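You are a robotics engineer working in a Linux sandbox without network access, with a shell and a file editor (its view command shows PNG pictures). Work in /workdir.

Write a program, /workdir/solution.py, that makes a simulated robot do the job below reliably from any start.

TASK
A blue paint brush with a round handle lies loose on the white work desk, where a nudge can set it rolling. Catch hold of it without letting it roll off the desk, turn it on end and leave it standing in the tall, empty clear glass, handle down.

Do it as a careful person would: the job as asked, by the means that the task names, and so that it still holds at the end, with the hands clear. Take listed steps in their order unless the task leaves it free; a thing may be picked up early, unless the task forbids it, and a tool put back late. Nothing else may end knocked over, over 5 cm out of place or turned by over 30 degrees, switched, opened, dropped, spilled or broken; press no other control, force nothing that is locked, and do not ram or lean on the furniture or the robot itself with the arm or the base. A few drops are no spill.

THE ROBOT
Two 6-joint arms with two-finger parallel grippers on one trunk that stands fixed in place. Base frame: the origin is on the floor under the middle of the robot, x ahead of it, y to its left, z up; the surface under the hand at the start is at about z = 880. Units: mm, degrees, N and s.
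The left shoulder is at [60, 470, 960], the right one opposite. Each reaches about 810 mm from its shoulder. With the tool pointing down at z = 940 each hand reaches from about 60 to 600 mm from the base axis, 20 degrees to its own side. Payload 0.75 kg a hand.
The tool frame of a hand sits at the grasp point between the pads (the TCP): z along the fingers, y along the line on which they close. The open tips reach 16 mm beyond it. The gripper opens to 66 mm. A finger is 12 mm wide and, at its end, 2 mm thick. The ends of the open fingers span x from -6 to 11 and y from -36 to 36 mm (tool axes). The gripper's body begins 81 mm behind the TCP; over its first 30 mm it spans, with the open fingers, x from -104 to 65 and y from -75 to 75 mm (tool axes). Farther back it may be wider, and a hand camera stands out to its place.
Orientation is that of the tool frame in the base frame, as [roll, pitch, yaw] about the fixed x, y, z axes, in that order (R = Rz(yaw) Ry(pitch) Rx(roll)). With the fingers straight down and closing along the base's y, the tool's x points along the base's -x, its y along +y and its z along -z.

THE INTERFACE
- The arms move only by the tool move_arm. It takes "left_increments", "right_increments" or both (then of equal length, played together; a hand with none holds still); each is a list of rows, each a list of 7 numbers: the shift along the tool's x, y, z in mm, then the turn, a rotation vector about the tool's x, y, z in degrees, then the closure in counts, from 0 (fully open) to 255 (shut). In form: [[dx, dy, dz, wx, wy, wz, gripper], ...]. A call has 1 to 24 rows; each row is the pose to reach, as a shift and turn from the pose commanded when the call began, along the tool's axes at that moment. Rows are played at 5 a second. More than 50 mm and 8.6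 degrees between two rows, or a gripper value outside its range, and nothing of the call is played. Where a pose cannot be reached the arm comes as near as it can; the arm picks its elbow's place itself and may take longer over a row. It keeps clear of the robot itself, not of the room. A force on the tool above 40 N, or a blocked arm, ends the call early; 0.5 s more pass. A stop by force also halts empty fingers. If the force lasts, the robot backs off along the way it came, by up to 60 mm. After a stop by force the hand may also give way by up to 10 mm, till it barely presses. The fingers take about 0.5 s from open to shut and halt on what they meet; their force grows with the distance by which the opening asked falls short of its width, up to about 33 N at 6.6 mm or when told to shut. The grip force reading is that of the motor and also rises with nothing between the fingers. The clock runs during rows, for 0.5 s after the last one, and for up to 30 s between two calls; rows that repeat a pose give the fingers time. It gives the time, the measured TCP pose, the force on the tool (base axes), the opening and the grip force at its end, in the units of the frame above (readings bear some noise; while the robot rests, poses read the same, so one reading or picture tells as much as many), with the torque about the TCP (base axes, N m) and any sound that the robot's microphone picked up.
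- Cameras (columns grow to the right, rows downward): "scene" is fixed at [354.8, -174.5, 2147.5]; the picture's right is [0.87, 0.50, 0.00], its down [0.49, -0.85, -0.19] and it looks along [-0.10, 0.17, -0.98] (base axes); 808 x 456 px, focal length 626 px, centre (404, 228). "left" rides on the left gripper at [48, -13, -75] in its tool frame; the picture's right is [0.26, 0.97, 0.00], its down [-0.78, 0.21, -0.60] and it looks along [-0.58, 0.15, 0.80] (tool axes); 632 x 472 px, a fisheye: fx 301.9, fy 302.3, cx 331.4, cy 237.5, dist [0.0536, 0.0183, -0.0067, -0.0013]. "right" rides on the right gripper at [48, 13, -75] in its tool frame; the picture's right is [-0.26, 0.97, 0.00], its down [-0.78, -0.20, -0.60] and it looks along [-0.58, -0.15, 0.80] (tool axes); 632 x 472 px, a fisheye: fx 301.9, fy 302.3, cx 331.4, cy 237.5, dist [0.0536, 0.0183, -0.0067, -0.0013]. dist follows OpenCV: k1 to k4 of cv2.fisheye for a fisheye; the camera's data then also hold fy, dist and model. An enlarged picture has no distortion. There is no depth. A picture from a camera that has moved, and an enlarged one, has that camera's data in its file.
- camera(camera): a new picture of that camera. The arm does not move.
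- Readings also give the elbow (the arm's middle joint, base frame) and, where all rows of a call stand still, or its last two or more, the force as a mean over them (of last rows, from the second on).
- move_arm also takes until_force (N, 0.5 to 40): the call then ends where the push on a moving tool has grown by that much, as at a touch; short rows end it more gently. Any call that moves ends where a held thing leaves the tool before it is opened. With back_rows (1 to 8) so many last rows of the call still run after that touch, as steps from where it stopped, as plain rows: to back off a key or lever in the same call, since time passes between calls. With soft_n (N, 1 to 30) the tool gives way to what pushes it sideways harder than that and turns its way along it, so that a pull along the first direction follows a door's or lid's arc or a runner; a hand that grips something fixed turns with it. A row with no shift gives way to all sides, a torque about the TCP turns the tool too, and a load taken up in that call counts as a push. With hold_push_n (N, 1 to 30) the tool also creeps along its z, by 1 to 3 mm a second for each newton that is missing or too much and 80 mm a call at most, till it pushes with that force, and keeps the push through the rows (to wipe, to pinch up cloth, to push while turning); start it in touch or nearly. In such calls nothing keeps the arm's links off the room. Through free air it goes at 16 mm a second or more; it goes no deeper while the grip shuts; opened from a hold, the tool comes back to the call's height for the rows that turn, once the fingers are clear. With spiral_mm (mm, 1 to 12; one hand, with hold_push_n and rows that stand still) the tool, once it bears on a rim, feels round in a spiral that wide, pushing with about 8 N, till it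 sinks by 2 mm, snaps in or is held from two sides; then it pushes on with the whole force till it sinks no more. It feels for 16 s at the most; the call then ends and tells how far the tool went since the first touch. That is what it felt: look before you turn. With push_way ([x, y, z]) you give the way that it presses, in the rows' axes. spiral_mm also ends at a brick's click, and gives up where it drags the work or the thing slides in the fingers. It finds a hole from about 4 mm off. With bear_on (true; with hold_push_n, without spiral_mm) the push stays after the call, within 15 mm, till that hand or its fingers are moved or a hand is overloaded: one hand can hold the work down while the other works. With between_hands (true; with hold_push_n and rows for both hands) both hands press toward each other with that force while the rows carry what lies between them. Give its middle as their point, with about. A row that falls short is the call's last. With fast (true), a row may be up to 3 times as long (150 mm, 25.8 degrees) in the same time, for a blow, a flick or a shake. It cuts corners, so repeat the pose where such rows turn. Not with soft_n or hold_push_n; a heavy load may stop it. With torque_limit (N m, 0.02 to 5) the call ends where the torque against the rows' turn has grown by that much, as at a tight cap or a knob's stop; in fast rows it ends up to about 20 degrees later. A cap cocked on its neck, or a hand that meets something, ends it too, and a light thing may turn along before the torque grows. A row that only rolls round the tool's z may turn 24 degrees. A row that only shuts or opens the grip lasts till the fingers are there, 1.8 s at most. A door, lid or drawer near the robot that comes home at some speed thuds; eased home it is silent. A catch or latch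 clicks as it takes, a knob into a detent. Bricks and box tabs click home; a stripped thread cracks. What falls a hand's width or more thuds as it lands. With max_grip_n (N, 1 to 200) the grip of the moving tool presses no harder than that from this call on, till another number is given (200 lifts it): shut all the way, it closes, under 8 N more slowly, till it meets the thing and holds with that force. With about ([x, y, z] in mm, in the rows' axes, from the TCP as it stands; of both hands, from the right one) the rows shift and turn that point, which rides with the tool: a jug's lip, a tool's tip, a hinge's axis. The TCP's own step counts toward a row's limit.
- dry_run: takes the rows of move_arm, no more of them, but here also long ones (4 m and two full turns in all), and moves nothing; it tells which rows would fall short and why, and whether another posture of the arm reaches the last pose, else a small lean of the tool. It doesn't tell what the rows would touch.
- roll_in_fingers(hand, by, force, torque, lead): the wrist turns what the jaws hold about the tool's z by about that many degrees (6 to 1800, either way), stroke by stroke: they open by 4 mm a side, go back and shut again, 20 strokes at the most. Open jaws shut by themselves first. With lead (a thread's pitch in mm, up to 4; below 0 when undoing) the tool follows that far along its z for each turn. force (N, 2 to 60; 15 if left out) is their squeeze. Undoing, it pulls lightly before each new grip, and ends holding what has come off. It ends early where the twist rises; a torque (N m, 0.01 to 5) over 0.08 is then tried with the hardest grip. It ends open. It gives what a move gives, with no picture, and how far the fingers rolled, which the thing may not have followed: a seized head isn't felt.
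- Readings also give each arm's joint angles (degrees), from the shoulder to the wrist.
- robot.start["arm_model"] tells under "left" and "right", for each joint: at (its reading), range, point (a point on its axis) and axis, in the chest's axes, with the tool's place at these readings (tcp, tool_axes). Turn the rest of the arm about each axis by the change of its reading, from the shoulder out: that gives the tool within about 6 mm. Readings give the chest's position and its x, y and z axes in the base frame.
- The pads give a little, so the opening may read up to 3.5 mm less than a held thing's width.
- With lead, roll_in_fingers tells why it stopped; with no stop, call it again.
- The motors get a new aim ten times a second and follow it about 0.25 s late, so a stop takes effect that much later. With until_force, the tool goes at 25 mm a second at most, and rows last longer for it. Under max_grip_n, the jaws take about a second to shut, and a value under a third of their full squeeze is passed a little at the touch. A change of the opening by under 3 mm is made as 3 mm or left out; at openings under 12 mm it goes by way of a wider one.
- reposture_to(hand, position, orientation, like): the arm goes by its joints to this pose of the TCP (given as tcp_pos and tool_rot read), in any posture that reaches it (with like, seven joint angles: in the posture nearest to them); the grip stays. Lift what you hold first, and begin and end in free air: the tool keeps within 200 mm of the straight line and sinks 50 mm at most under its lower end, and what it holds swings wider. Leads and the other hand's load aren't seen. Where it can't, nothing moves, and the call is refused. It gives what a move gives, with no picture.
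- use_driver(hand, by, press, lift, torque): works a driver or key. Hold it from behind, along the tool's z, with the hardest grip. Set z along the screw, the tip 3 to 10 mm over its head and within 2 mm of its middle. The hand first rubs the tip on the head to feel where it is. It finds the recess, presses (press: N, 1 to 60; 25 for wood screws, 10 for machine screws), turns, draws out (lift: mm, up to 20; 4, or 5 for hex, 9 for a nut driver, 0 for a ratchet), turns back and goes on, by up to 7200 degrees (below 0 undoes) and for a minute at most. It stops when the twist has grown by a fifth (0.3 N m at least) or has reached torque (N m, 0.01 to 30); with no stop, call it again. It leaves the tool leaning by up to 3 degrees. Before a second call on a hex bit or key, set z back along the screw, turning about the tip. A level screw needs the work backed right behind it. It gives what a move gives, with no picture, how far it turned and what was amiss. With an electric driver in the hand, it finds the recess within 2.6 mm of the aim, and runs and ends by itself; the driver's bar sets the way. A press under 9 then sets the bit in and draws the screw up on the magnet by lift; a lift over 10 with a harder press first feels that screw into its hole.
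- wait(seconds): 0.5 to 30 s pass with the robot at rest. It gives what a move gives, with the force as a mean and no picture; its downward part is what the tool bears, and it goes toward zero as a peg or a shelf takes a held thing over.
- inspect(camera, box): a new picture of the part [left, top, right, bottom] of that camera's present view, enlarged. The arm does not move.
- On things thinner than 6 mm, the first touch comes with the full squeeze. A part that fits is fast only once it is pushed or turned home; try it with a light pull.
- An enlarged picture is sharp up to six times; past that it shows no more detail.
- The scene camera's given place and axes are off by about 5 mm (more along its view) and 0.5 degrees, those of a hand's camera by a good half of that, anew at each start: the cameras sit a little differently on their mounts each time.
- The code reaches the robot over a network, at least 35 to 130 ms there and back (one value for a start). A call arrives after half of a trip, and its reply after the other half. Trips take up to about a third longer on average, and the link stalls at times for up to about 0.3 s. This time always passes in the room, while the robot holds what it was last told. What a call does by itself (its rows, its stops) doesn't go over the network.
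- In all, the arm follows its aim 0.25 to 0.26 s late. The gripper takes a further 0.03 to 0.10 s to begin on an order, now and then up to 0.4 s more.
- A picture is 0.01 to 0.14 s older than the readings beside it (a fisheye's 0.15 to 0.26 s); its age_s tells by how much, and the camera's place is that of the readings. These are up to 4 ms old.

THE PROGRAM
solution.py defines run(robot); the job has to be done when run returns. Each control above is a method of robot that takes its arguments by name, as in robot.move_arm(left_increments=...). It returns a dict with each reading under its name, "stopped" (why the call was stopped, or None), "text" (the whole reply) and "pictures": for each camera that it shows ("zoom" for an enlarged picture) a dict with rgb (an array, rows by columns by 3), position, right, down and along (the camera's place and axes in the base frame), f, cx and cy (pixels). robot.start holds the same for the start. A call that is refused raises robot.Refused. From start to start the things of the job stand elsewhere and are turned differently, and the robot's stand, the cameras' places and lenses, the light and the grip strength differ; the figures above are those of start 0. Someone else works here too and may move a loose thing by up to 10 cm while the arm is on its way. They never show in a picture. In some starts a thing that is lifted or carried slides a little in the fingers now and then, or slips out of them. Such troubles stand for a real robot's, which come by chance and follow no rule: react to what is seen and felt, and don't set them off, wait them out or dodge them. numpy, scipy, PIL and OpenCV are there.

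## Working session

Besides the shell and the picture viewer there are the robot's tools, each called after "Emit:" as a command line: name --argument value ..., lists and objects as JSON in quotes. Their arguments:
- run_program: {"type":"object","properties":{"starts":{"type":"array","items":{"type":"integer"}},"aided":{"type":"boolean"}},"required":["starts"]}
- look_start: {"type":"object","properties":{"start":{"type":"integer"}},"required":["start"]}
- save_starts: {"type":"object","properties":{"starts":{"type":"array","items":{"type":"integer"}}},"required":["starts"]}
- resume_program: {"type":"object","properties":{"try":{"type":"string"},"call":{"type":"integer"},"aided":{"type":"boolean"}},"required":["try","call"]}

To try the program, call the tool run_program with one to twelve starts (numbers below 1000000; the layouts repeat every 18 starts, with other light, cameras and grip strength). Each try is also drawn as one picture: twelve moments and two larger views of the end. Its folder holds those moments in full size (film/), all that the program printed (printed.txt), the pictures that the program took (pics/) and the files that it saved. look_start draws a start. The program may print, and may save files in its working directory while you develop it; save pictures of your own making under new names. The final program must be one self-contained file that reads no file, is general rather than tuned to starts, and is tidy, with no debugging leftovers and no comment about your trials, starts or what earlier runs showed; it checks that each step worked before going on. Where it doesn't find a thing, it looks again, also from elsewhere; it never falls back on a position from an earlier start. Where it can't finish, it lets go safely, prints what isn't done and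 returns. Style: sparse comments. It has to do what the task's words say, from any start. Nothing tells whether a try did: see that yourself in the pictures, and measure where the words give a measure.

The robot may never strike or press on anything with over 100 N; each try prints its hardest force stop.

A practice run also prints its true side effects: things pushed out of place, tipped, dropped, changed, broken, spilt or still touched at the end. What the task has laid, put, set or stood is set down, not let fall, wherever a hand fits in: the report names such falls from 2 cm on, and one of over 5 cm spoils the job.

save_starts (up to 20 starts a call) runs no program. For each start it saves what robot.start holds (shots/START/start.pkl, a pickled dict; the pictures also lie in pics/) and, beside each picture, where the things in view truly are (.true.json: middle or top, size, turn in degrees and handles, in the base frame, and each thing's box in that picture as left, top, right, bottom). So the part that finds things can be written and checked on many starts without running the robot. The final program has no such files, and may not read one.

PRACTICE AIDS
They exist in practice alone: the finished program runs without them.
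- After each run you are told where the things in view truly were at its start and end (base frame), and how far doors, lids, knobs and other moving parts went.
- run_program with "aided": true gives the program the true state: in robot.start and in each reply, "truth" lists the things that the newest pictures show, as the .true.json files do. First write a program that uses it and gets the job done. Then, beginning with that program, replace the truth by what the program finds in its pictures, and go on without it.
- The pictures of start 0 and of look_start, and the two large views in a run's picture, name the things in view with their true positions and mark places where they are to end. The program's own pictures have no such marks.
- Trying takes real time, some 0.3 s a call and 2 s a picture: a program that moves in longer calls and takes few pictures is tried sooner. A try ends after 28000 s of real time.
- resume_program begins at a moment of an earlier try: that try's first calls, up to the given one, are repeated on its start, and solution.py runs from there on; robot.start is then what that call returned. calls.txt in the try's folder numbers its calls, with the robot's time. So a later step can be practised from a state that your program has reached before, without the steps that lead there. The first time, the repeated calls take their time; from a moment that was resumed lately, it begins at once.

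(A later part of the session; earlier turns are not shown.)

View /workdir/runs/023_start1017/film.png

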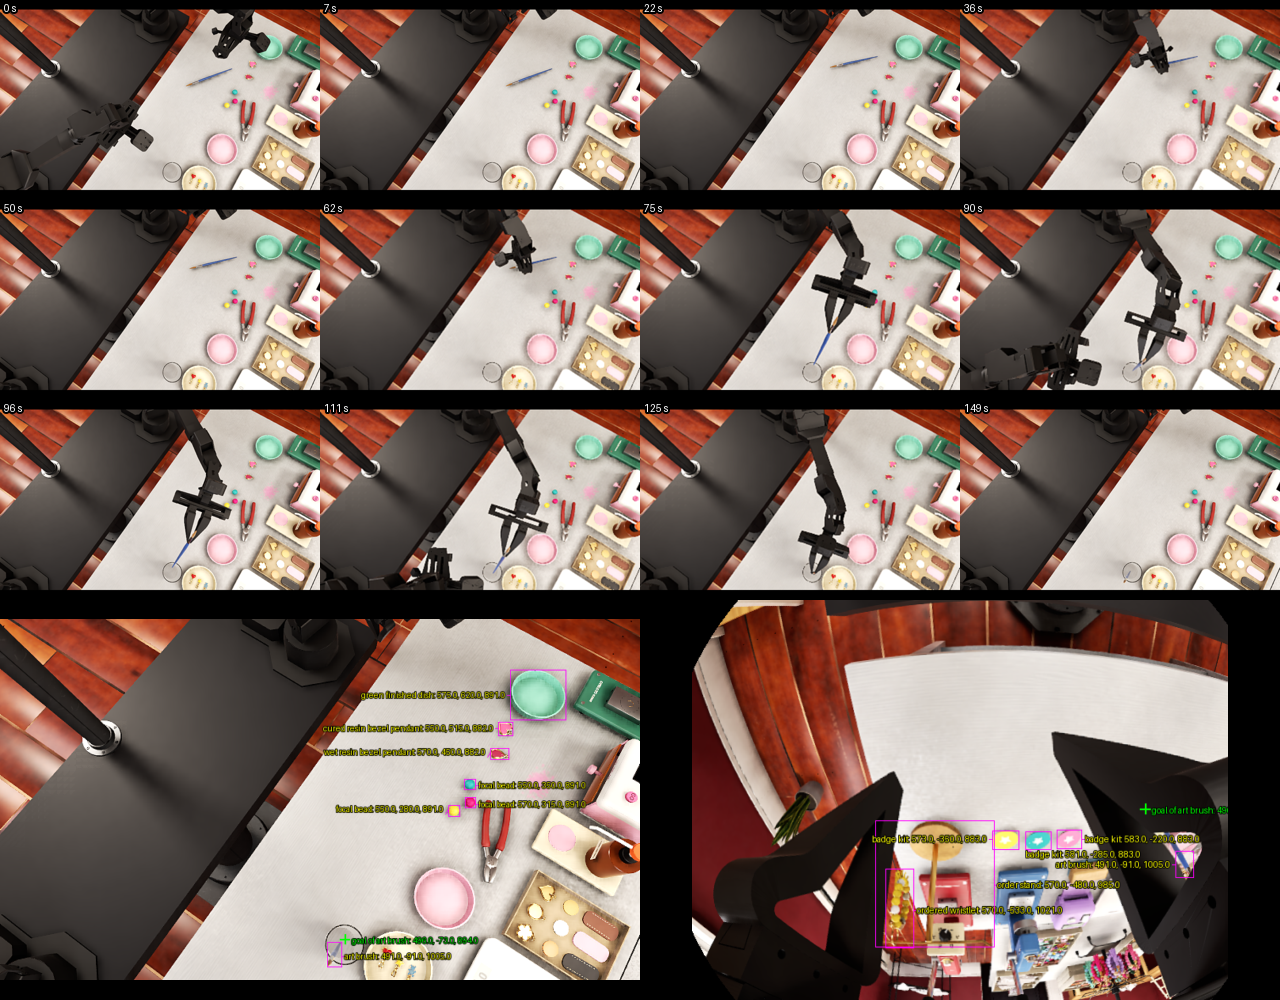

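View /workdir/runs/023_start1024/film.png

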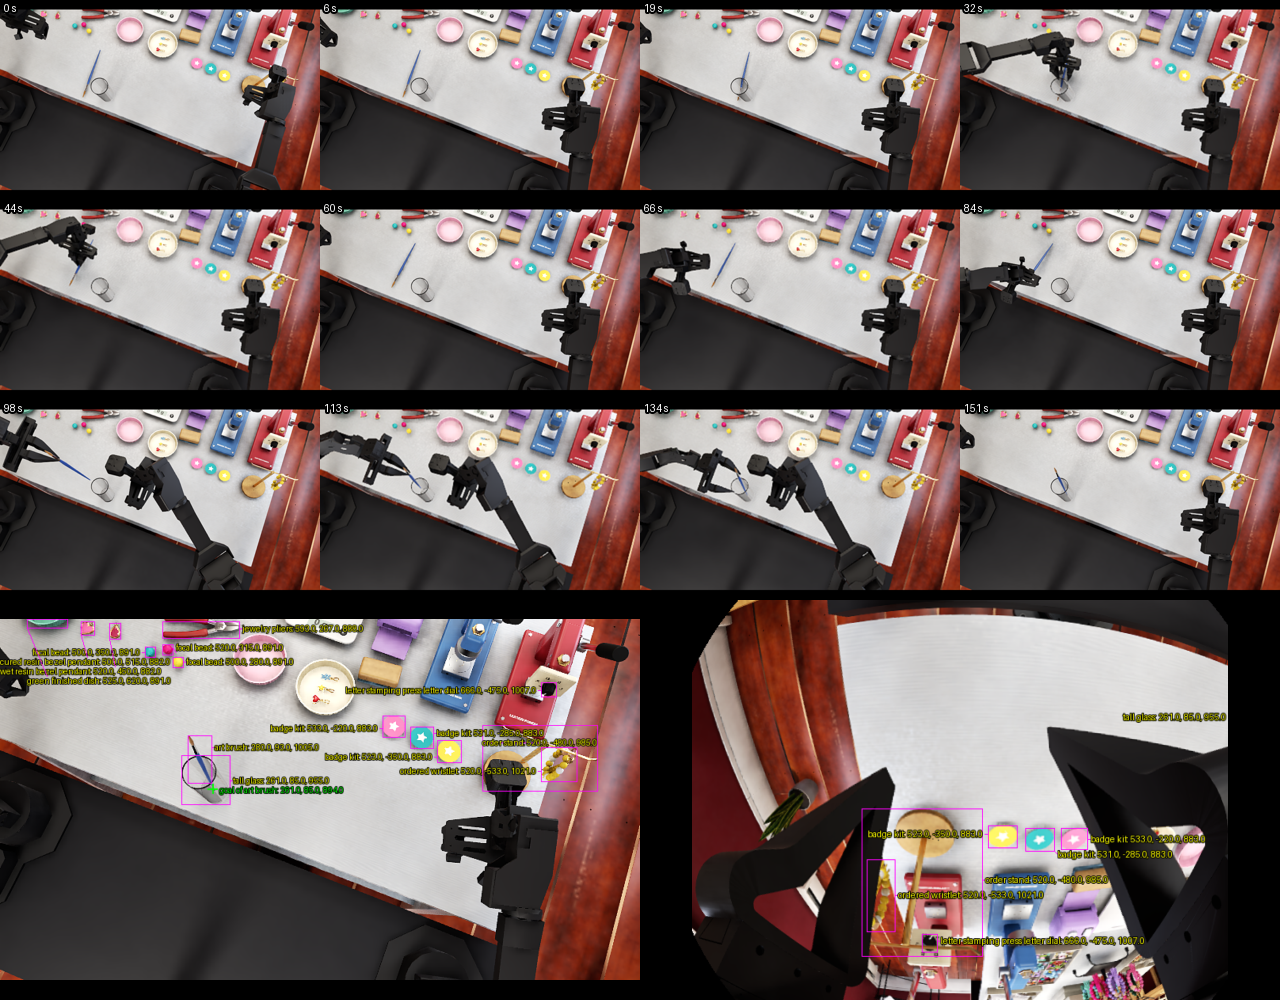

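```bash
cd /workdir && cat solution.py
```

```text
"""Pick up the blue paint brush and stand it, handle down, in the tall glass."""
import itertools
from collections import namedtuple

import cv2
import numpy as np
from scipy.optimize import least_squares
from scipy.spatial import cKDTree
from scipy.spatial.transform import Rotation

X, Y, Z = np.eye(3)
DESK = 880.0
FREE_STRIP = (150.0, 650.0)  # x between the robot's own base and the tall things at the back
TALL_CORNER = (440.0, -440.0)  # x, y beyond which the desk's far right holds tall things too
GLASS_RADIUS, RIM_RADIUS, GLASS_HEIGHT, GLASS_DEPTH = 32.0, 30.7, 150.0, 136.0
RIM = DESK + GLASS_HEIGHT
GLASS_FLOOR = RIM - GLASS_DEPTH
HANDLE, FERRULE, BRISTLES, BRUSH_RADIUS = 167.0, 30.0, 28.0, 4.5
LENGTH = HANDLE + FERRULE + BRISTLES
CAMERA_AXES = ("right", "down", "along")

# end: the handle's free end; axis: unit vector from there toward the bristles.
Brush = namedtuple("Brush", "end axis")


class Setback(Exception):
    """A step went wrong; the job can be taken up again from a fresh look."""


class NoWay(Setback):
    """No free path was found."""


class Lost(Setback):
    """A thing wasn't found from anywhere."""


class Trouble(Exception):
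    """The job can't be finished."""


def norm(v):
    return float(np.linalg.norm(v))


def unit(v):
    return np.asarray(v, float) / norm(v)


def flat(v):
    return np.asarray(v, float) * [1, 1, 0]


def turn(axis, degrees):
    return Rotation.from_rotvec(unit(axis) * np.radians(degrees)).as_matrix()


def angle_between(a, b):
    return float(np.degrees(Rotation.from_matrix(a.T @ b).magnitude()))


def heading(degrees):
    return np.array([np.cos(np.radians(degrees)), np.sin(np.radians(degrees)), 0.0])


def downward(bearing, elevation):
    return turn(Z, bearing) @ turn(Y, elevation) @ X


def azimuth(v):
    return float(np.degrees(np.arctan2(v[1], v[0])))


def point_on(brush, distance):
    return brush.end + brush.axis * distance


def frame(z, x):
    z = unit(z)
    x = unit(x - z * np.dot(x, z))
    return np.column_stack([x, np.cross(z, x), z])


# ---------------------------------------------------------------- seeing

def project(pic, points):
    v = points - pic["position"]
    x, y, z = v @ pic["right"], v @ pic["down"], v @ pic["along"]
    if pic.get("model") == "fisheye":
        r = np.maximum(np.hypot(x, y), 1e-6)
        t = np.minimum(np.arctan2(r, z), 1.4)
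        gain = t * np.polyval([*pic["dist"][::-1], 1.0], t * t) / r
    else:
        gain = 1 / np.maximum(z, 1e-3)
    return pic["cx"] + pic["f"] * x * gain, pic["cy"] + pic.get("fy", pic["f"]) * y * gain


def disc(diameter):
    size = int(diameter) | 1
    return cv2.getStructuringElement(cv2.MORPH_ELLIPSE, (size, size))


class Patch:
    """A picture laid onto a plane of the room, one pixel to the millimetre, the desk made white."""

    def __init__(self, pic, centre, half, across=X, along=Y):
        self.centre, self.half, self.axes = np.asarray(centre, float), int(half), np.array([across, along])
        grid = np.arange(2 * self.half + 1)
        u, v = project(pic, self.place(np.stack(np.meshgrid(grid, grid), -1)))
        rows, columns = pic["rgb"].shape[:2]
        self.seen = (u >= 1) & (u <= columns - 2) & (v >= 1) & (v <= rows - 2)
        u, v = (np.clip(a, -9, 9999).astype(np.float32) for a in (u, v))
        rgb = cv2.remap(pic["rgb"].astype(np.float32), u, v, cv2.INTER_LINEAR, borderMode=cv2.BORDER_REPLICATE)
        self.rgb = rgb / self.white(rgb[self.seen]) * self.seen[..., None]

    @staticmethod
    def white(pixels):
        if len(pixels) < 100:
            return np.full(3, 255.0)
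        level = pixels.min(1)
        low, high = np.percentile(level, [75, 96])
        return np.maximum(np.median(pixels[(level >= low) & (level <= high)], 0), 40)

    def place(self, pixels):
        return self.centre + (np.asarray(pixels, float) - self.half) @ self.axes

    def pixels(self, points):
        return np.round((points - self.centre) @ self.axes.T + self.half).astype(int)

    def sample(self, image, points):
        pixels = np.clip(self.pixels(points), 0, 2 * self.half)
        return image[pixels[..., 1], pixels[..., 0]]

    def blue(self):
        r, g, b = np.moveaxis(self.rgb, -1, 0)
        return (b - r > 0.07 + 0.2 * b) & (b - g > 0.03 + 0.12 * b) & (g - r > -0.02)

    def brown(self):
        r, g, b = np.moveaxis(self.rgb, -1, 0)
        return (r - b > 0.08 + 0.2 * r) & (r > g) & (g - b > 0.2 * (r - b))

    def bare_desk(self):
        high, low = self.rgb.max(-1), self.rgb.min(-1)
        return (low > 0.42) & (high - low < 0.17 * high)


def blue_rods(patch, shortest):
    """Thin straight blue things, as pairs of end points on the patch's plane."""
    mask = patch.blue().astype(np.uint8)
    wide = cv2.morphologyEx(cv2.morphologyEx(mask, cv2.MORPH_CLOSE, disc(3)), cv2.MORPH_OPEN, disc(17))
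    mask[cv2.dilate(wide, disc(9)) > 0] = 0
    count, labels = cv2.connectedComponents(cv2.dilate(mask, disc(3)))
    pixels = np.argwhere(mask)[:, ::-1].astype(float)
    owner = labels[mask > 0]
    sizes = np.bincount(owner, minlength=count)
    rods, used = [], np.zeros(len(pixels), bool)
    for label in np.argsort(-sizes)[:12]:
        part = owner == label
        if sizes[label] < 60 or used[part].mean() > 0.5:
            continue
        for _ in range(4):
            middle = pixels[part].mean(0)
            way, side = np.linalg.svd(pixels[part] - middle, full_matrices=False)[2]
            t = (pixels - middle) @ way
            near = np.abs((pixels - middle) @ side) < 7
            steps = np.sort(t[near])
            runs = np.split(steps, np.flatnonzero(np.diff(steps) > 12) + 1)
            run = max(runs, key=len)
            if len(run) < 30:
                break
            part = near & (t >= run[0]) & (t <= run[-1])
        else:
            used |= part
            length = run[-1] - run[0]
            if length > shortest and 2 < part.sum() / length < 12:
                rods.append((patch.place(middle + way * run[1]), patch.place(middle + way * run[-2])))
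    return rods


def lying_brush(pic, centre, half, shortest=55):
    """The brush on the desk. Its bristles tell the ends apart and fix the ferrule's place."""
    patch = Patch(pic, flat(centre) + Z * (DESK + BRUSH_RADIUS), half)
    brown, blue = patch.brown(), patch.blue()
    best, best_score = None, 0.0
    for rod in blue_rods(patch, shortest):
        length = norm(rod[1] - rod[0])
        if length > 1.3 * HANDLE:
            continue
        for tail, neck in (rod, rod[::-1]):
            axis = unit(neck - tail)
            side = np.cross(Z, axis)

            def strip(image, start, stop, half_width):
                points = (neck + np.arange(start, stop)[:, None, None] * axis
                          + np.arange(-half_width, half_width + 1)[:, None] * side)
                return patch.sample(image, points)

            tuft = strip(brown, FERRULE - 4, FERRULE + BRISTLES - 4, 4).any(1).mean()
            coloured_ferrule = strip(brown, 3, FERRULE - 8, 2).mean()
            thick = strip(blue, -40, -10, 7).sum(1).mean()
            thin = strip(blue, 10 - length, 40 - length, 7).sum(1).mean()
            score = tuft * (1 - coloured_ferrule)
            if abs(length / HANDLE - 1) < 0.2:
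                score += np.clip(1.5 * (thick - thin) / max(thick, 1), -0.8, 0.8)
            score *= min(1.0, 0.5 + length / (2 * HANDLE))
            if thick > 4.5 and score > max(best_score, 0.35):
                best, best_score = Brush(neck - axis * HANDLE, axis), score
    return best


def rim_outline(pic, centre, half):
    """The glass's rim, a thin dark ring: (share of it that shows, its points on the rim's plane)."""
    patch = Patch(pic, flat(centre) + Z * RIM, half)
    grey = cv2.GaussianBlur(patch.rgb.max(-1), (0, 0), 0.6)
    around = cv2.morphologyEx(grey, cv2.MORPH_CLOSE, disc(7))
    dark = (around - grey) / (around + 0.15)
    line = np.clip((dark - 0.06) / 0.12, 0, 1)
    loose = cv2.dilate(line, disc(5))
    offsets = np.hypot(*np.meshgrid(np.arange(-46, 47), np.arange(-46, 47)))

    def ring(image, radius):
        kernel = (np.abs(offsets - radius) < 0.8).astype(np.float32)
        return cv2.filter2D(image, -1, kernel / kernel.sum(), borderType=cv2.BORDER_CONSTANT)

    votes = np.max([ring(loose, RIM_RADIUS * k) for k in (0.9, 1.0, 1.1)], 0) - 0.7 * ring(loose, RIM_RADIUS + 11)
    votes[:, :max(int(FREE_STRIP[0] - centre[0] + half), 0)] = -1
    phi = np.linspace(0, 2 * np.pi, 72, endpoint=False)
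    spokes = np.column_stack([np.cos(phi), np.sin(phi)])
    basis = np.column_stack([np.ones(72), spokes, np.cos(2 * phi), np.sin(2 * phi)])
    radii = np.arange(RIM_RADIUS - 10, RIM_RADIUS + 10, 0.25)
    picks = (np.random.default_rng(0).integers(0, 15, (400, 5)) + np.arange(5) * 14
             + np.arange(400)[:, None]) % 72
    best = (0.0, None)
    for _ in range(8):
        _, top, _, peak = cv2.minMaxLoc(votes)
        if top < 0.15:
            break
        cv2.circle(votes, peak, 12, -1.0, -1)
        grid = (peak + spokes[:, None] * radii[:, None]).astype(np.float32)
        profile = cv2.remap(dark, grid[..., 0], grid[..., 1], cv2.INTER_CUBIC)
        found, strong = radii[profile.argmax(1)], profile.max(1) > 0.1
        shapes = np.einsum("nij,nj->ni", np.linalg.pinv(basis[picks]), found[picks])
        sound = (np.abs(shapes[:, 0] / RIM_RADIUS - 1) < 0.17) & (np.hypot(*shapes[:, 3:].T) < 3.5)
        hits = (np.abs(shapes @ basis.T - found) < 1.0) & strong & sound[:, None]
        good = hits[hits.sum(1).argmax()]
        if good.sum() < 20:
            continue
        good = (np.abs(basis @ np.linalg.lstsq(basis[good], found[good], rcond=None)[0] - found) < 1.0) & strong
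        if good.mean() > best[0]:
            best = (float(good.mean()), patch.place(peak + spokes[good] * found[good, None]))
    return best


def circle_centre(points):
    a = np.column_stack([2 * points[:, :2], np.ones(len(points))])
    x, y, c = np.linalg.lstsq(a, (points[:, :2] ** 2).sum(1), rcond=None)[0]
    return np.array([x, y, RIM]), float(np.sqrt(c + x * x + y * y))


def registered(pic, outline, glass):
    """The picture with its camera's pose corrected so that the rim falls on the glass."""
    rays = outline - pic["position"]

    def corrected(x):
        return Rotation.from_rotvec(np.radians(x[:3])).as_matrix(), pic["position"] + x[3:]

    def misfit(x):
        spin, position = corrected(x)
        turned = rays @ spin.T
        hits = position + turned * ((RIM - position[2]) / turned[:, 2:])
        off = np.linalg.norm(hits[:, :2] - glass[:2], axis=1) - RIM_RADIUS
        return np.concatenate([off / 0.6, x[:3] / 4, x[3:] / 15])

    shift = glass - circle_centre(outline)[0]
    spin, position = corrected(least_squares(misfit, np.concatenate([np.zeros(3), shift])).x)
    return dict(pic, position=position, **{key: spin @ pic[key] for key in CAMERA_AXES})


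def upright_rod(pic, expected):
    """The handle near where it is expected: (camera, ray to its lower end, ray to its upper end)."""
    middle = point_on(expected, HANDLE / 2)
    across = unit(np.cross(expected.axis, middle - pic["position"]))
    patch = Patch(pic, middle, 170, across, expected.axis)
    best, least = None, np.inf
    for rod in blue_rods(patch, 45):
        low, high = sorted(rod, key=lambda point: point @ expected.axis)
        length = norm(high - low)
        off = abs(((low + high) / 2 - middle) @ across)
        if length < 1.5 * HANDLE and unit(high - low) @ expected.axis > 0.75 and off < 90 and off - length < least:
            best, least = (pic["position"], unit(low - pic["position"]), unit(high - pic["position"])), off - length
    return best


def triangulate(sightings, expected):
    """The brush that fits the sightings best, and by how many millimetres it misses them."""
    tilts = frame(expected.axis, X + Y)[:, :2]

    def brush_for(x):
        return Brush(expected.end + x[:3], unit(expected.axis + tilts @ x[3:]))

    def misses(x):
        brush, out = brush_for(x), []
        for camera, low, high in sightings:
            out += [*np.cross(brush.end - camera, low), (brush.end - camera) @ unit(np.cross(high, brush.axis))]
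        return np.array(out)

    x = least_squares(lambda x: np.concatenate([misses(x), x[:3] / 30, x[3:] / 0.2]), np.zeros(5)).x
    return brush_for(x), float(np.abs(misses(x)).max())


# ---------------------------------------------------------------- moving

Pose = namedtuple("Pose", "point axes")
JOINT_LIMITS = np.array([[-172, 172], [-100, 67], [28, 172], [-172, 172], [8, 123], [-172, 172]])
TIP = 16.0
OPEN, STRADDLE, CAGE = 66.0, 38.0, 18.0


def box_points(*spans):
    lines = [np.linspace(a, b, int(np.ceil((b - a) / 22)) + 1) for a, b in spans]
    return np.array(list(itertools.product(*lines)))


# Fingers, rail, camera, side box and wrist, in the tool frame.
HAND = np.vstack([box_points((-8, 8), (-22, 22), (0, TIP)), box_points((-20, 20), (-42, 42), (-30, -30)),
                  box_points((-27, 27), (-47, 47), (-60, -60)), box_points((-40, 28), (-77, 77), (-112, -78)),
                  box_points((40, 67), (-27, 27), (-98, -68)), box_points((-117, -55), (-27, 27), (-145, -93)),
                  box_points((-40, 25), (-38, 38), (-200, -134))])


def raised(pose, height):
    return Pose(pose.point + Z * height, pose.axes)


def to_base(pose, brush):
    return Brush(pose.point + pose.axes @ brush.end, pose.axes @ brush.axis)


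def to_tool(pose, brush):
    return Brush(pose.axes.T @ (brush.end - pose.point), pose.axes.T @ brush.axis)


def brush_points(brush):
    return point_on(brush, np.linspace(0, LENGTH, 16)[:, None])


def hand_points(pose):
    return pose.point + HAND @ pose.axes.T


def glass_clearance(points, glass):
    beside = np.linalg.norm(points[:, :2] - glass[:2], axis=1) - GLASS_RADIUS
    return float(np.hypot(np.maximum(beside, 0), np.maximum(points[:, 2] - RIM, 0)).min())


def gap_between(a, b):
    return float(cKDTree(a).query(b)[0].min())


class Arm:
    def __init__(self, robot, side, on_reply):
        self.robot, self.side, self.on_reply = robot, side, on_reply
        self.outward = 1 if side == "left" else -1
        self.signs = np.array([-self.outward, 1, 1, -self.outward, 1, -self.outward])
        model = robot.start["arm_model"][side]
        shoulder, elbow, wrist = np.array(model["point"])[[1, 3, 5]]
        self.shoulder = shoulder + robot.start["chest position"]
        self.upper, self.fore, self.hand = norm(elbow - shoulder), norm(wrist - elbow), norm(model["tcp"] - wrist)
        self.read(robot.start)
        reach_out, reach_up = (elbow - shoulder) @ heading(self.joints[0]), elbow[2] - shoulder[2]
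        self.crook = np.degrees(np.arctan2(reach_out, reach_up)) - self.joints[1]
        self.opening, self.held = OPEN, None

        camera = robot.start["pictures"][side]
        self.lens = dict(camera, position=self.pose.axes.T @ (camera["position"] - self.pose.point),
< truncated lines 376-762 >
...) in itertools.product((32, 14), routes):
            if arm.slack(end) < -6:
                continue
            path = arm.joint_path(arm.joints_for(start) if rise else arm.joints, arm.joints_for(end))
            if all(self.is_clear(arm.points_at(q), others, margin) for q in path):
                if rise:
                    self.check(arm.line(start))
                path = arm.joint_path(arm.joints, path[-1])
                self.check(arm.play([arm.pose_at(q) for q in (*path, path[-1])]))
                if drop:
                    self.check(arm.line(goal))
                return
        raise NoWay(f"no clear way for the {arm.side} arm")

    def park(self, arm):
        place = np.array([280.0, 410.0 * arm.outward, RIM + 110])
        if norm(arm.pose.point - place) > 25:
            self.travel(arm, Pose(place, frame(-Z, arm.shoulder - place)))

    def park_both(self):
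        first, second = sorted(self.arms, key=lambda arm: -arm.pose.point[2])
        try:
            self.park(first)
        except NoWay:
            first, second = second, first
            self.park(first)
        self.park(second)

    def hand_pictures(self, height):
        """Pictures of the desk from several places, past the fingers, as (arm, picture, middle of the view)."""
        for arm, (y, bearing) in itertools.product(self.arms, ((330, 0), (160, 30), (0, 45), (-130, 60))):
            target = np.array([380.0, y * arm.outward, height])
            poses = [arm.aiming(target, -bearing * arm.outward, slope,
                                (RIM + 215 - height) / np.sin(np.radians(slope)), 22) for slope in (70, 60, 50)]
            pose = next((pose for pose in poses if arm.slack(pose) > 0), None)
            if pose and not arm.held:
                arm.opening = OPEN
                try:
                    self.park(self.other(arm))
                    self.travel(arm, pose)
                except NoWay:
                    continue
                yield arm, self.picture(arm.side), target

    def glass_in(self, arm, pic, centre, half):
        """(share of the rim that shows in a close-up, the rim's centre); (0, None) if too little does."""
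        share, outline = rim_outline(pic, centre, half)
        if share > 0.3:
            guess = circle_centre(outline)[0]
            share, outline = rim_outline(self.close_up(arm, [guess], 55), guess, 60)
        return (share, circle_centre(outline)[0]) if share > 0.6 else (0.0, None)

    def glass_from_above(self):
        return self.glass_in(None, self.picture("scene"), X * 200, 450)

    def find_glass(self):
        share, self.glass = self.glass_from_above()
        if not share:
            self.park_both()
            share, self.glass = self.glass_from_above()
        if share:
            return
        best = None
        for arm, pic, middle in self.hand_pictures(RIM):
            share, best = max((share, best), self.glass_in(arm, pic, middle, 250), key=lambda seen: seen[0])
            if share > 0.85:
                break
        if not share:
            raise Lost("the glass is nowhere to be seen")
        self.glass = best

    def glass_has_moved(self):
        """A quick look from above; a glass that the arms hide counts as unmoved."""
        share, glass = self.glass_in(None, self.picture("scene"), self.glass, 160)
        if not share or norm(glass - self.glass) < 12:
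            return False
        self.glass = glass
        return True

    def find_brush(self):
        """The brush where it lies; maps the free desk on the way."""
        scene = self.picture("scene")
        robot_points = np.vstack([arm.points_at(arm.joints) for arm in self.arms])
        views = itertools.chain([(scene, [330, 60, 0], 560)],
                                ((pic, middle, 330) for _, pic, middle in self.hand_pictures(DESK)))
        for pic, middle, half in views:
            brush = lying_brush(pic, middle, half)
            if brush and not (self.maybe_in_glass and could_be_standing(brush, self.glass)):
                self.maybe_in_glass, self.desk = False, desk_map(scene, brush, robot_points)
                return brush
        raise Lost("the brush is nowhere to be seen on the desk")

    def touch_down(self, arm, pose):
        """Lower the fingertips onto the desk. Joint friction hides a light touch, so look for a standstill."""
        self.check(arm.press(PRESS_FORCE, 10))
        for _ in range(8):
            height = arm.pose.point[2]
            if height < pose.point[2] - 17:
                raise Setback("nothing under the fingertips")
            self.check(arm.press(PRESS_FORCE, 5))
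            if height - arm.pose.point[2] < 1.0:
                break
        if arm.pose.point[2] > pose.point[2] + 13:
            raise Setback("something is in the fingertips' way")

    def close_look(self, grasp, brush):
        return lying_brush(self.picture(grasp.arm.side), point_on(brush, grasp.at), 240, 30)

    def follow(self, grasp, brush, allowed):
        return same_brush(brush, self.close_look(grasp, brush), grasp.at, allowed)

    def hover_over(self, grasp, brush):
        """The first look from above the brush; from a little aside if a finger hides it."""
        hover = raised(grasp_pose(brush, grasp), HOVER_HEIGHTS[0])
        grasp.arm.opening = OPEN
        for aside in (0, 30, -30):
            self.travel(grasp.arm, Pose(hover.point + aside * np.cross(Z, brush.axis), hover.axes))
            seen = self.close_look(grasp, brush)
            if seen:
                break
        return same_brush(brush, seen, grasp.at, 70)

    def pick_up(self, grasp, brush):
        arm = grasp.arm
        self.park(self.other(arm))
        brush = self.hover_over(grasp, brush)
        arm.opening = STRADDLE
        for height, allowed in zip(HOVER_HEIGHTS[1:], (24, 16)):
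            pose = grasp_pose(brush, grasp)
            if glass_clearance(hand_points(pose), self.glass) < 3 or arm.slack(pose) < -6:
                raise Setback("the brush lies too near the glass or too far off")
            self.check(arm.line(raised(pose, height), 15))
            brush = self.follow(grasp, brush, allowed)
        for _ in range(5):
            off = grasp_pose(brush, grasp).point - arm.pose.point
            if abs(off @ np.cross(Z, brush.axis)) < 3.5 and abs(off @ brush.axis) < 5:
                break
            self.check(arm.line(raised(grasp_pose(brush, grasp), HOVER_HEIGHTS[-1]), 8))
            brush = self.follow(grasp, brush, 10)

        self.touch_down(arm, grasp_pose(brush, grasp))
        brush = self.follow(grasp, brush, 12)
        arm.opening = CAGE
        self.check(arm.press(PRESS_FORCE, 4))
        self.check(arm.fingers(0, 6, max_grip_n=GRIP_FORCE))
        if not EMPTY_GAP < arm.gap < 13:
            self.let_go(arm)
            raise Setback("the fingers missed the brush")
        pinch = arm.pose.point + arm.pose.axes @ pinch_point(grasp)
        arm.held = hold_for(grasp, (pinch - brush.end) @ brush.axis)
        self.grasp, self.source = grasp, brush
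        self.check(arm.line(raised(arm.pose, 60), 8))

    def let_go(self, arm):
        """Open by stages, so that the brush comes to rest between the fingers."""
        arm.held = None
        arm.fingers(CAGE, 5)
        arm.fingers(STRADDLE, 4)
        arm.line(raised(arm.pose, 60), 10)

    def lay_down(self, arm, spot):
        pose = grasp_pose(spot, present_grasp(self.grasp, arm.held))
        self.park(self.other(arm))
        self.travel(arm, raised(pose, 60))
        self.check(arm.line(raised(pose, 20), 12))
        self.touch_down(arm, pose)
        self.let_go(arm)

    def sight(self, watcher, expected):
        """One look at the handle, from a camera whose pose is corrected by the rim in the same picture."""
        pic = self.close_up(watcher, [self.glass, expected.end, point_on(expected, 0.8 * HANDLE)], 65)
        share, outline = rim_outline(pic, self.glass, 110)
        if share < 0.5 or norm(circle_centre(outline)[0] - self.glass) > 60:
            return None
        return upright_rod(registered(pic, outline, self.glass), expected)

    def sightings(self, watcher, expected):
        """From the free hand's views, those that served last coming first; above the rim, also from overhead."""
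        for view in list(self.views):
            try:
                if norm(view.point - watcher.pose.point) > 20:
                    self.travel(watcher, view)
                sighting = self.sight(watcher, expected)
            except NoWay:
                sighting = None
            self.views = [other for other in self.views if other is not view]
            self.views.insert(0 if sighting else len(self.views), view)
            yield sighting
        if expected.end[2] > RIM:
            yield self.sight(None, expected)

    def measure(self, watcher, expected):
        """Where the brush is relative to the glass, from two views that agree; None if there are none."""
        earlier = []
        for sighting in filter(None, self.sightings(watcher, expected)):
            for other in earlier:
                brush, miss = triangulate([other, sighting], expected)
                if miss < 4:
                    return brush
            earlier.append(sighting)
        return None

    def line_up(self, arm, entry, stage):
        """Bring the handle's end to that stage of its way into the glass, and see that it is there."""
        depth, short = stage
        for _ in range(4):
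            goal = entry_pose(arm.held, entry, self.glass, *stage)
            self.check(arm.line(goal, 10))
            self.check(arm.settle(goal, 6))
            seen = self.measure(self.other(arm), to_base(arm.pose, arm.held))
            self.check()
            if depth < 0 and self.glass_has_moved():
                raise Setback("the glass has moved")
            if not seen:
                raise Setback("the brush can't be made out at the glass")
            arm.held = to_tool(arm.pose, seen)
            if arm.slack(*entry_poses(arm.held, entry, self.glass)) < -4 or not clears_rim(arm.held, entry, self.glass):
                raise Setback("the brush has shifted in the fingers")
            if depth > 0 and norm(flat(seen.end - self.glass)) > RIM_RADIUS:
                raise Setback("the handle is outside the glass")
            wanted = to_base(entry_pose(arm.held, entry, self.glass, *stage), arm.held)
            if short or norm(flat(seen.end - wanted.end)) < (8 if depth < 0 else 13):
                return
        raise Setback("the handle won't line up with the glass")

    def stand_in_glass(self, arm, entry):
        poses = entry_poses(arm.held, entry, self.glass)
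        sweep = np.vstack([arm.points_at(arm.joints_for(pose)) for pose in poses])
        self.views = plan_views(self.other(arm), sweep, entry, self.glass)
        self.travel(arm, poses[0])
        self.maybe_in_glass = True
        for stage in ENTRY_STAGES:
            self.line_up(arm, entry, stage)
            self.way_out.insert(0, arm.pose)

        floor = entry_pose(arm.held, entry, self.glass, GLASS_DEPTH + 1)
        for _ in range(5):
            left = arm.pose.point[2] - floor.point[2]
            if left < 2.5:
                break
            self.check(arm.line(raised(floor, max(left - 7, 0)), 2.5))
        if arm.pose.point[2] - floor.point[2] > 12:
            raise Setback("the handle doesn't reach the bottom of the glass")
        arm.held = None
        arm.fingers(CAGE, 5)
        self.leave_glass(arm)

    def leave_glass(self, arm):
        """Back away from the glass: with the brush by the way it came, without it open-handed."""
        way_out, self.way_out = self.way_out, []
        if not way_out:
            return
        if arm.held:
            for pose in way_out:
                if pose.point[2] > arm.pose.point[2] - 5:
                    arm.line(pose, 10)
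            self.check()
        if not arm.held:
            arm.fingers(OPEN, 5)
            away = backed_off(arm.pose)
            arm.line(raised(arm.pose, 15), 8)
            arm.line(away, 10)

    def stands(self):
        """Whether the handle rises out of the glass, steeply and with its upper end at the right height."""
        self.pause(1.5)
        height = GLASS_FLOOR + HANDLE - 6
        neck = self.measure(self.other(self.grasp.arm), Brush(flat(self.glass) + Z * height, -Z))
        if not neck or neck.axis[2] > -0.85:
            return False
        at_rim = point_on(neck, (RIM - neck.end[2]) / neck.axis[2])
        return norm(at_rim - self.glass) < GLASS_RADIUS + 4 and abs(neck.end[2] - height) < 22

    def fetch(self):
        self.park_both()
        self.find_glass()
        brush = self.find_brush()
        unmoved = self.last_seen and norm(brush.end - self.last_seen.end) < 15
        self.misses, self.last_seen = self.misses + 1 if unmoved else 0, brush
        self.pick_up(plan_grasp(self.arms, brush, self.glass, self.desk, self.misses), brush)

    def attempt(self):
        """Take the job on from whatever state it is in; True once the brush stands in the glass."""
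        if self.grasp:
            self.leave_glass(self.grasp.arm)
        if self.holder():
            self.park(self.other(self.holder()))
            self.find_glass()
        elif self.maybe_in_glass and self.stands():
            return True
        else:
            self.fetch()
            self.glass_has_moved()

        arm = self.holder()
        entry = self.grasp.final and plan_entry(arm, arm.held, self.glass)
        if not entry:
            grasp = present_grasp(self.grasp, arm.held)
            self.lay_down(arm, plan_resting_place(self.arms, grasp, self.source, self.glass, self.desk))
            return False
        self.stand_in_glass(arm, entry)
        return self.stands()

    def work(self):
        lost = 0
        for _ in range(ATTEMPTS):
            try:
                if self.attempt():
                    return
            except Setback as setback:
                lost += isinstance(setback, Lost)
                if lost > 1:
                    raise Trouble(setback) from None
                print(f"Taking a fresh look: {setback}.")
        raise Trouble("too many attempts failed")

    def clear_hands(self):
        """Put the brush back if it is still held, and take both hands away."""
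        try:
            if self.grasp:
                self.leave_glass(self.grasp.arm)
            if self.holder():
                self.lay_down(self.holder(), self.source)
            self.park_both()
        except (Setback, self.robot.Refused) as hindrance:
            print(f"The hands couldn't be cleared away: {hindrance}.")


def run(robot):
    job = Job(robot)
    try:
        job.work()
        print("The brush stands in the glass, handle down.")
    except (Trouble, robot.Refused) as trouble:
        print(f"Not done: the brush wasn't seen standing in the glass ({trouble}).")
    job.clear_hands()
```

```bash
cd /workdir && ls runs/023_start1017 runs/023_start1017/film && ls runs/023_start1017/pics | tail -12 && tail -15 runs/023_start1017/calls.txt | cut -c1-160
```

```text
runs/023_start1017:
calls.txt
film
film.png
pics
printed.txt
solution.py

runs/023_start1017/film:
00_0s.png
01_7s.png
02_22s.png
03_36s.png
04_50s.png
05_62s.png
06_75s.png
07_90s.png
08_96s.png
09_111s.png
10_125s.png
11_149s.png
105_zoom.json
105_zoom.png
107_zoom.json
107_zoom.png
109_zoom.json
109_zoom.png
112_zoom.json
112_zoom.png
122_zoom.json
122_zoom.png
125_zoom.json
125_zoom.png
93 125.1 s move_arm
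94 125.2 s inspect
95 126.6 s move_arm
96 128.0 s move_arm
97 129.1 s move_arm
98 130.8 s move_arm
99 132.8 s move_arm
100 133.9 s move_arm
101 136.7 s move_arm
102 138.7 s wait
103 138.8 s inspect
104 141.4 s move_arm
105 141.5 s inspect
106 144.5 s move_arm
107 148.5 s move_arm
```

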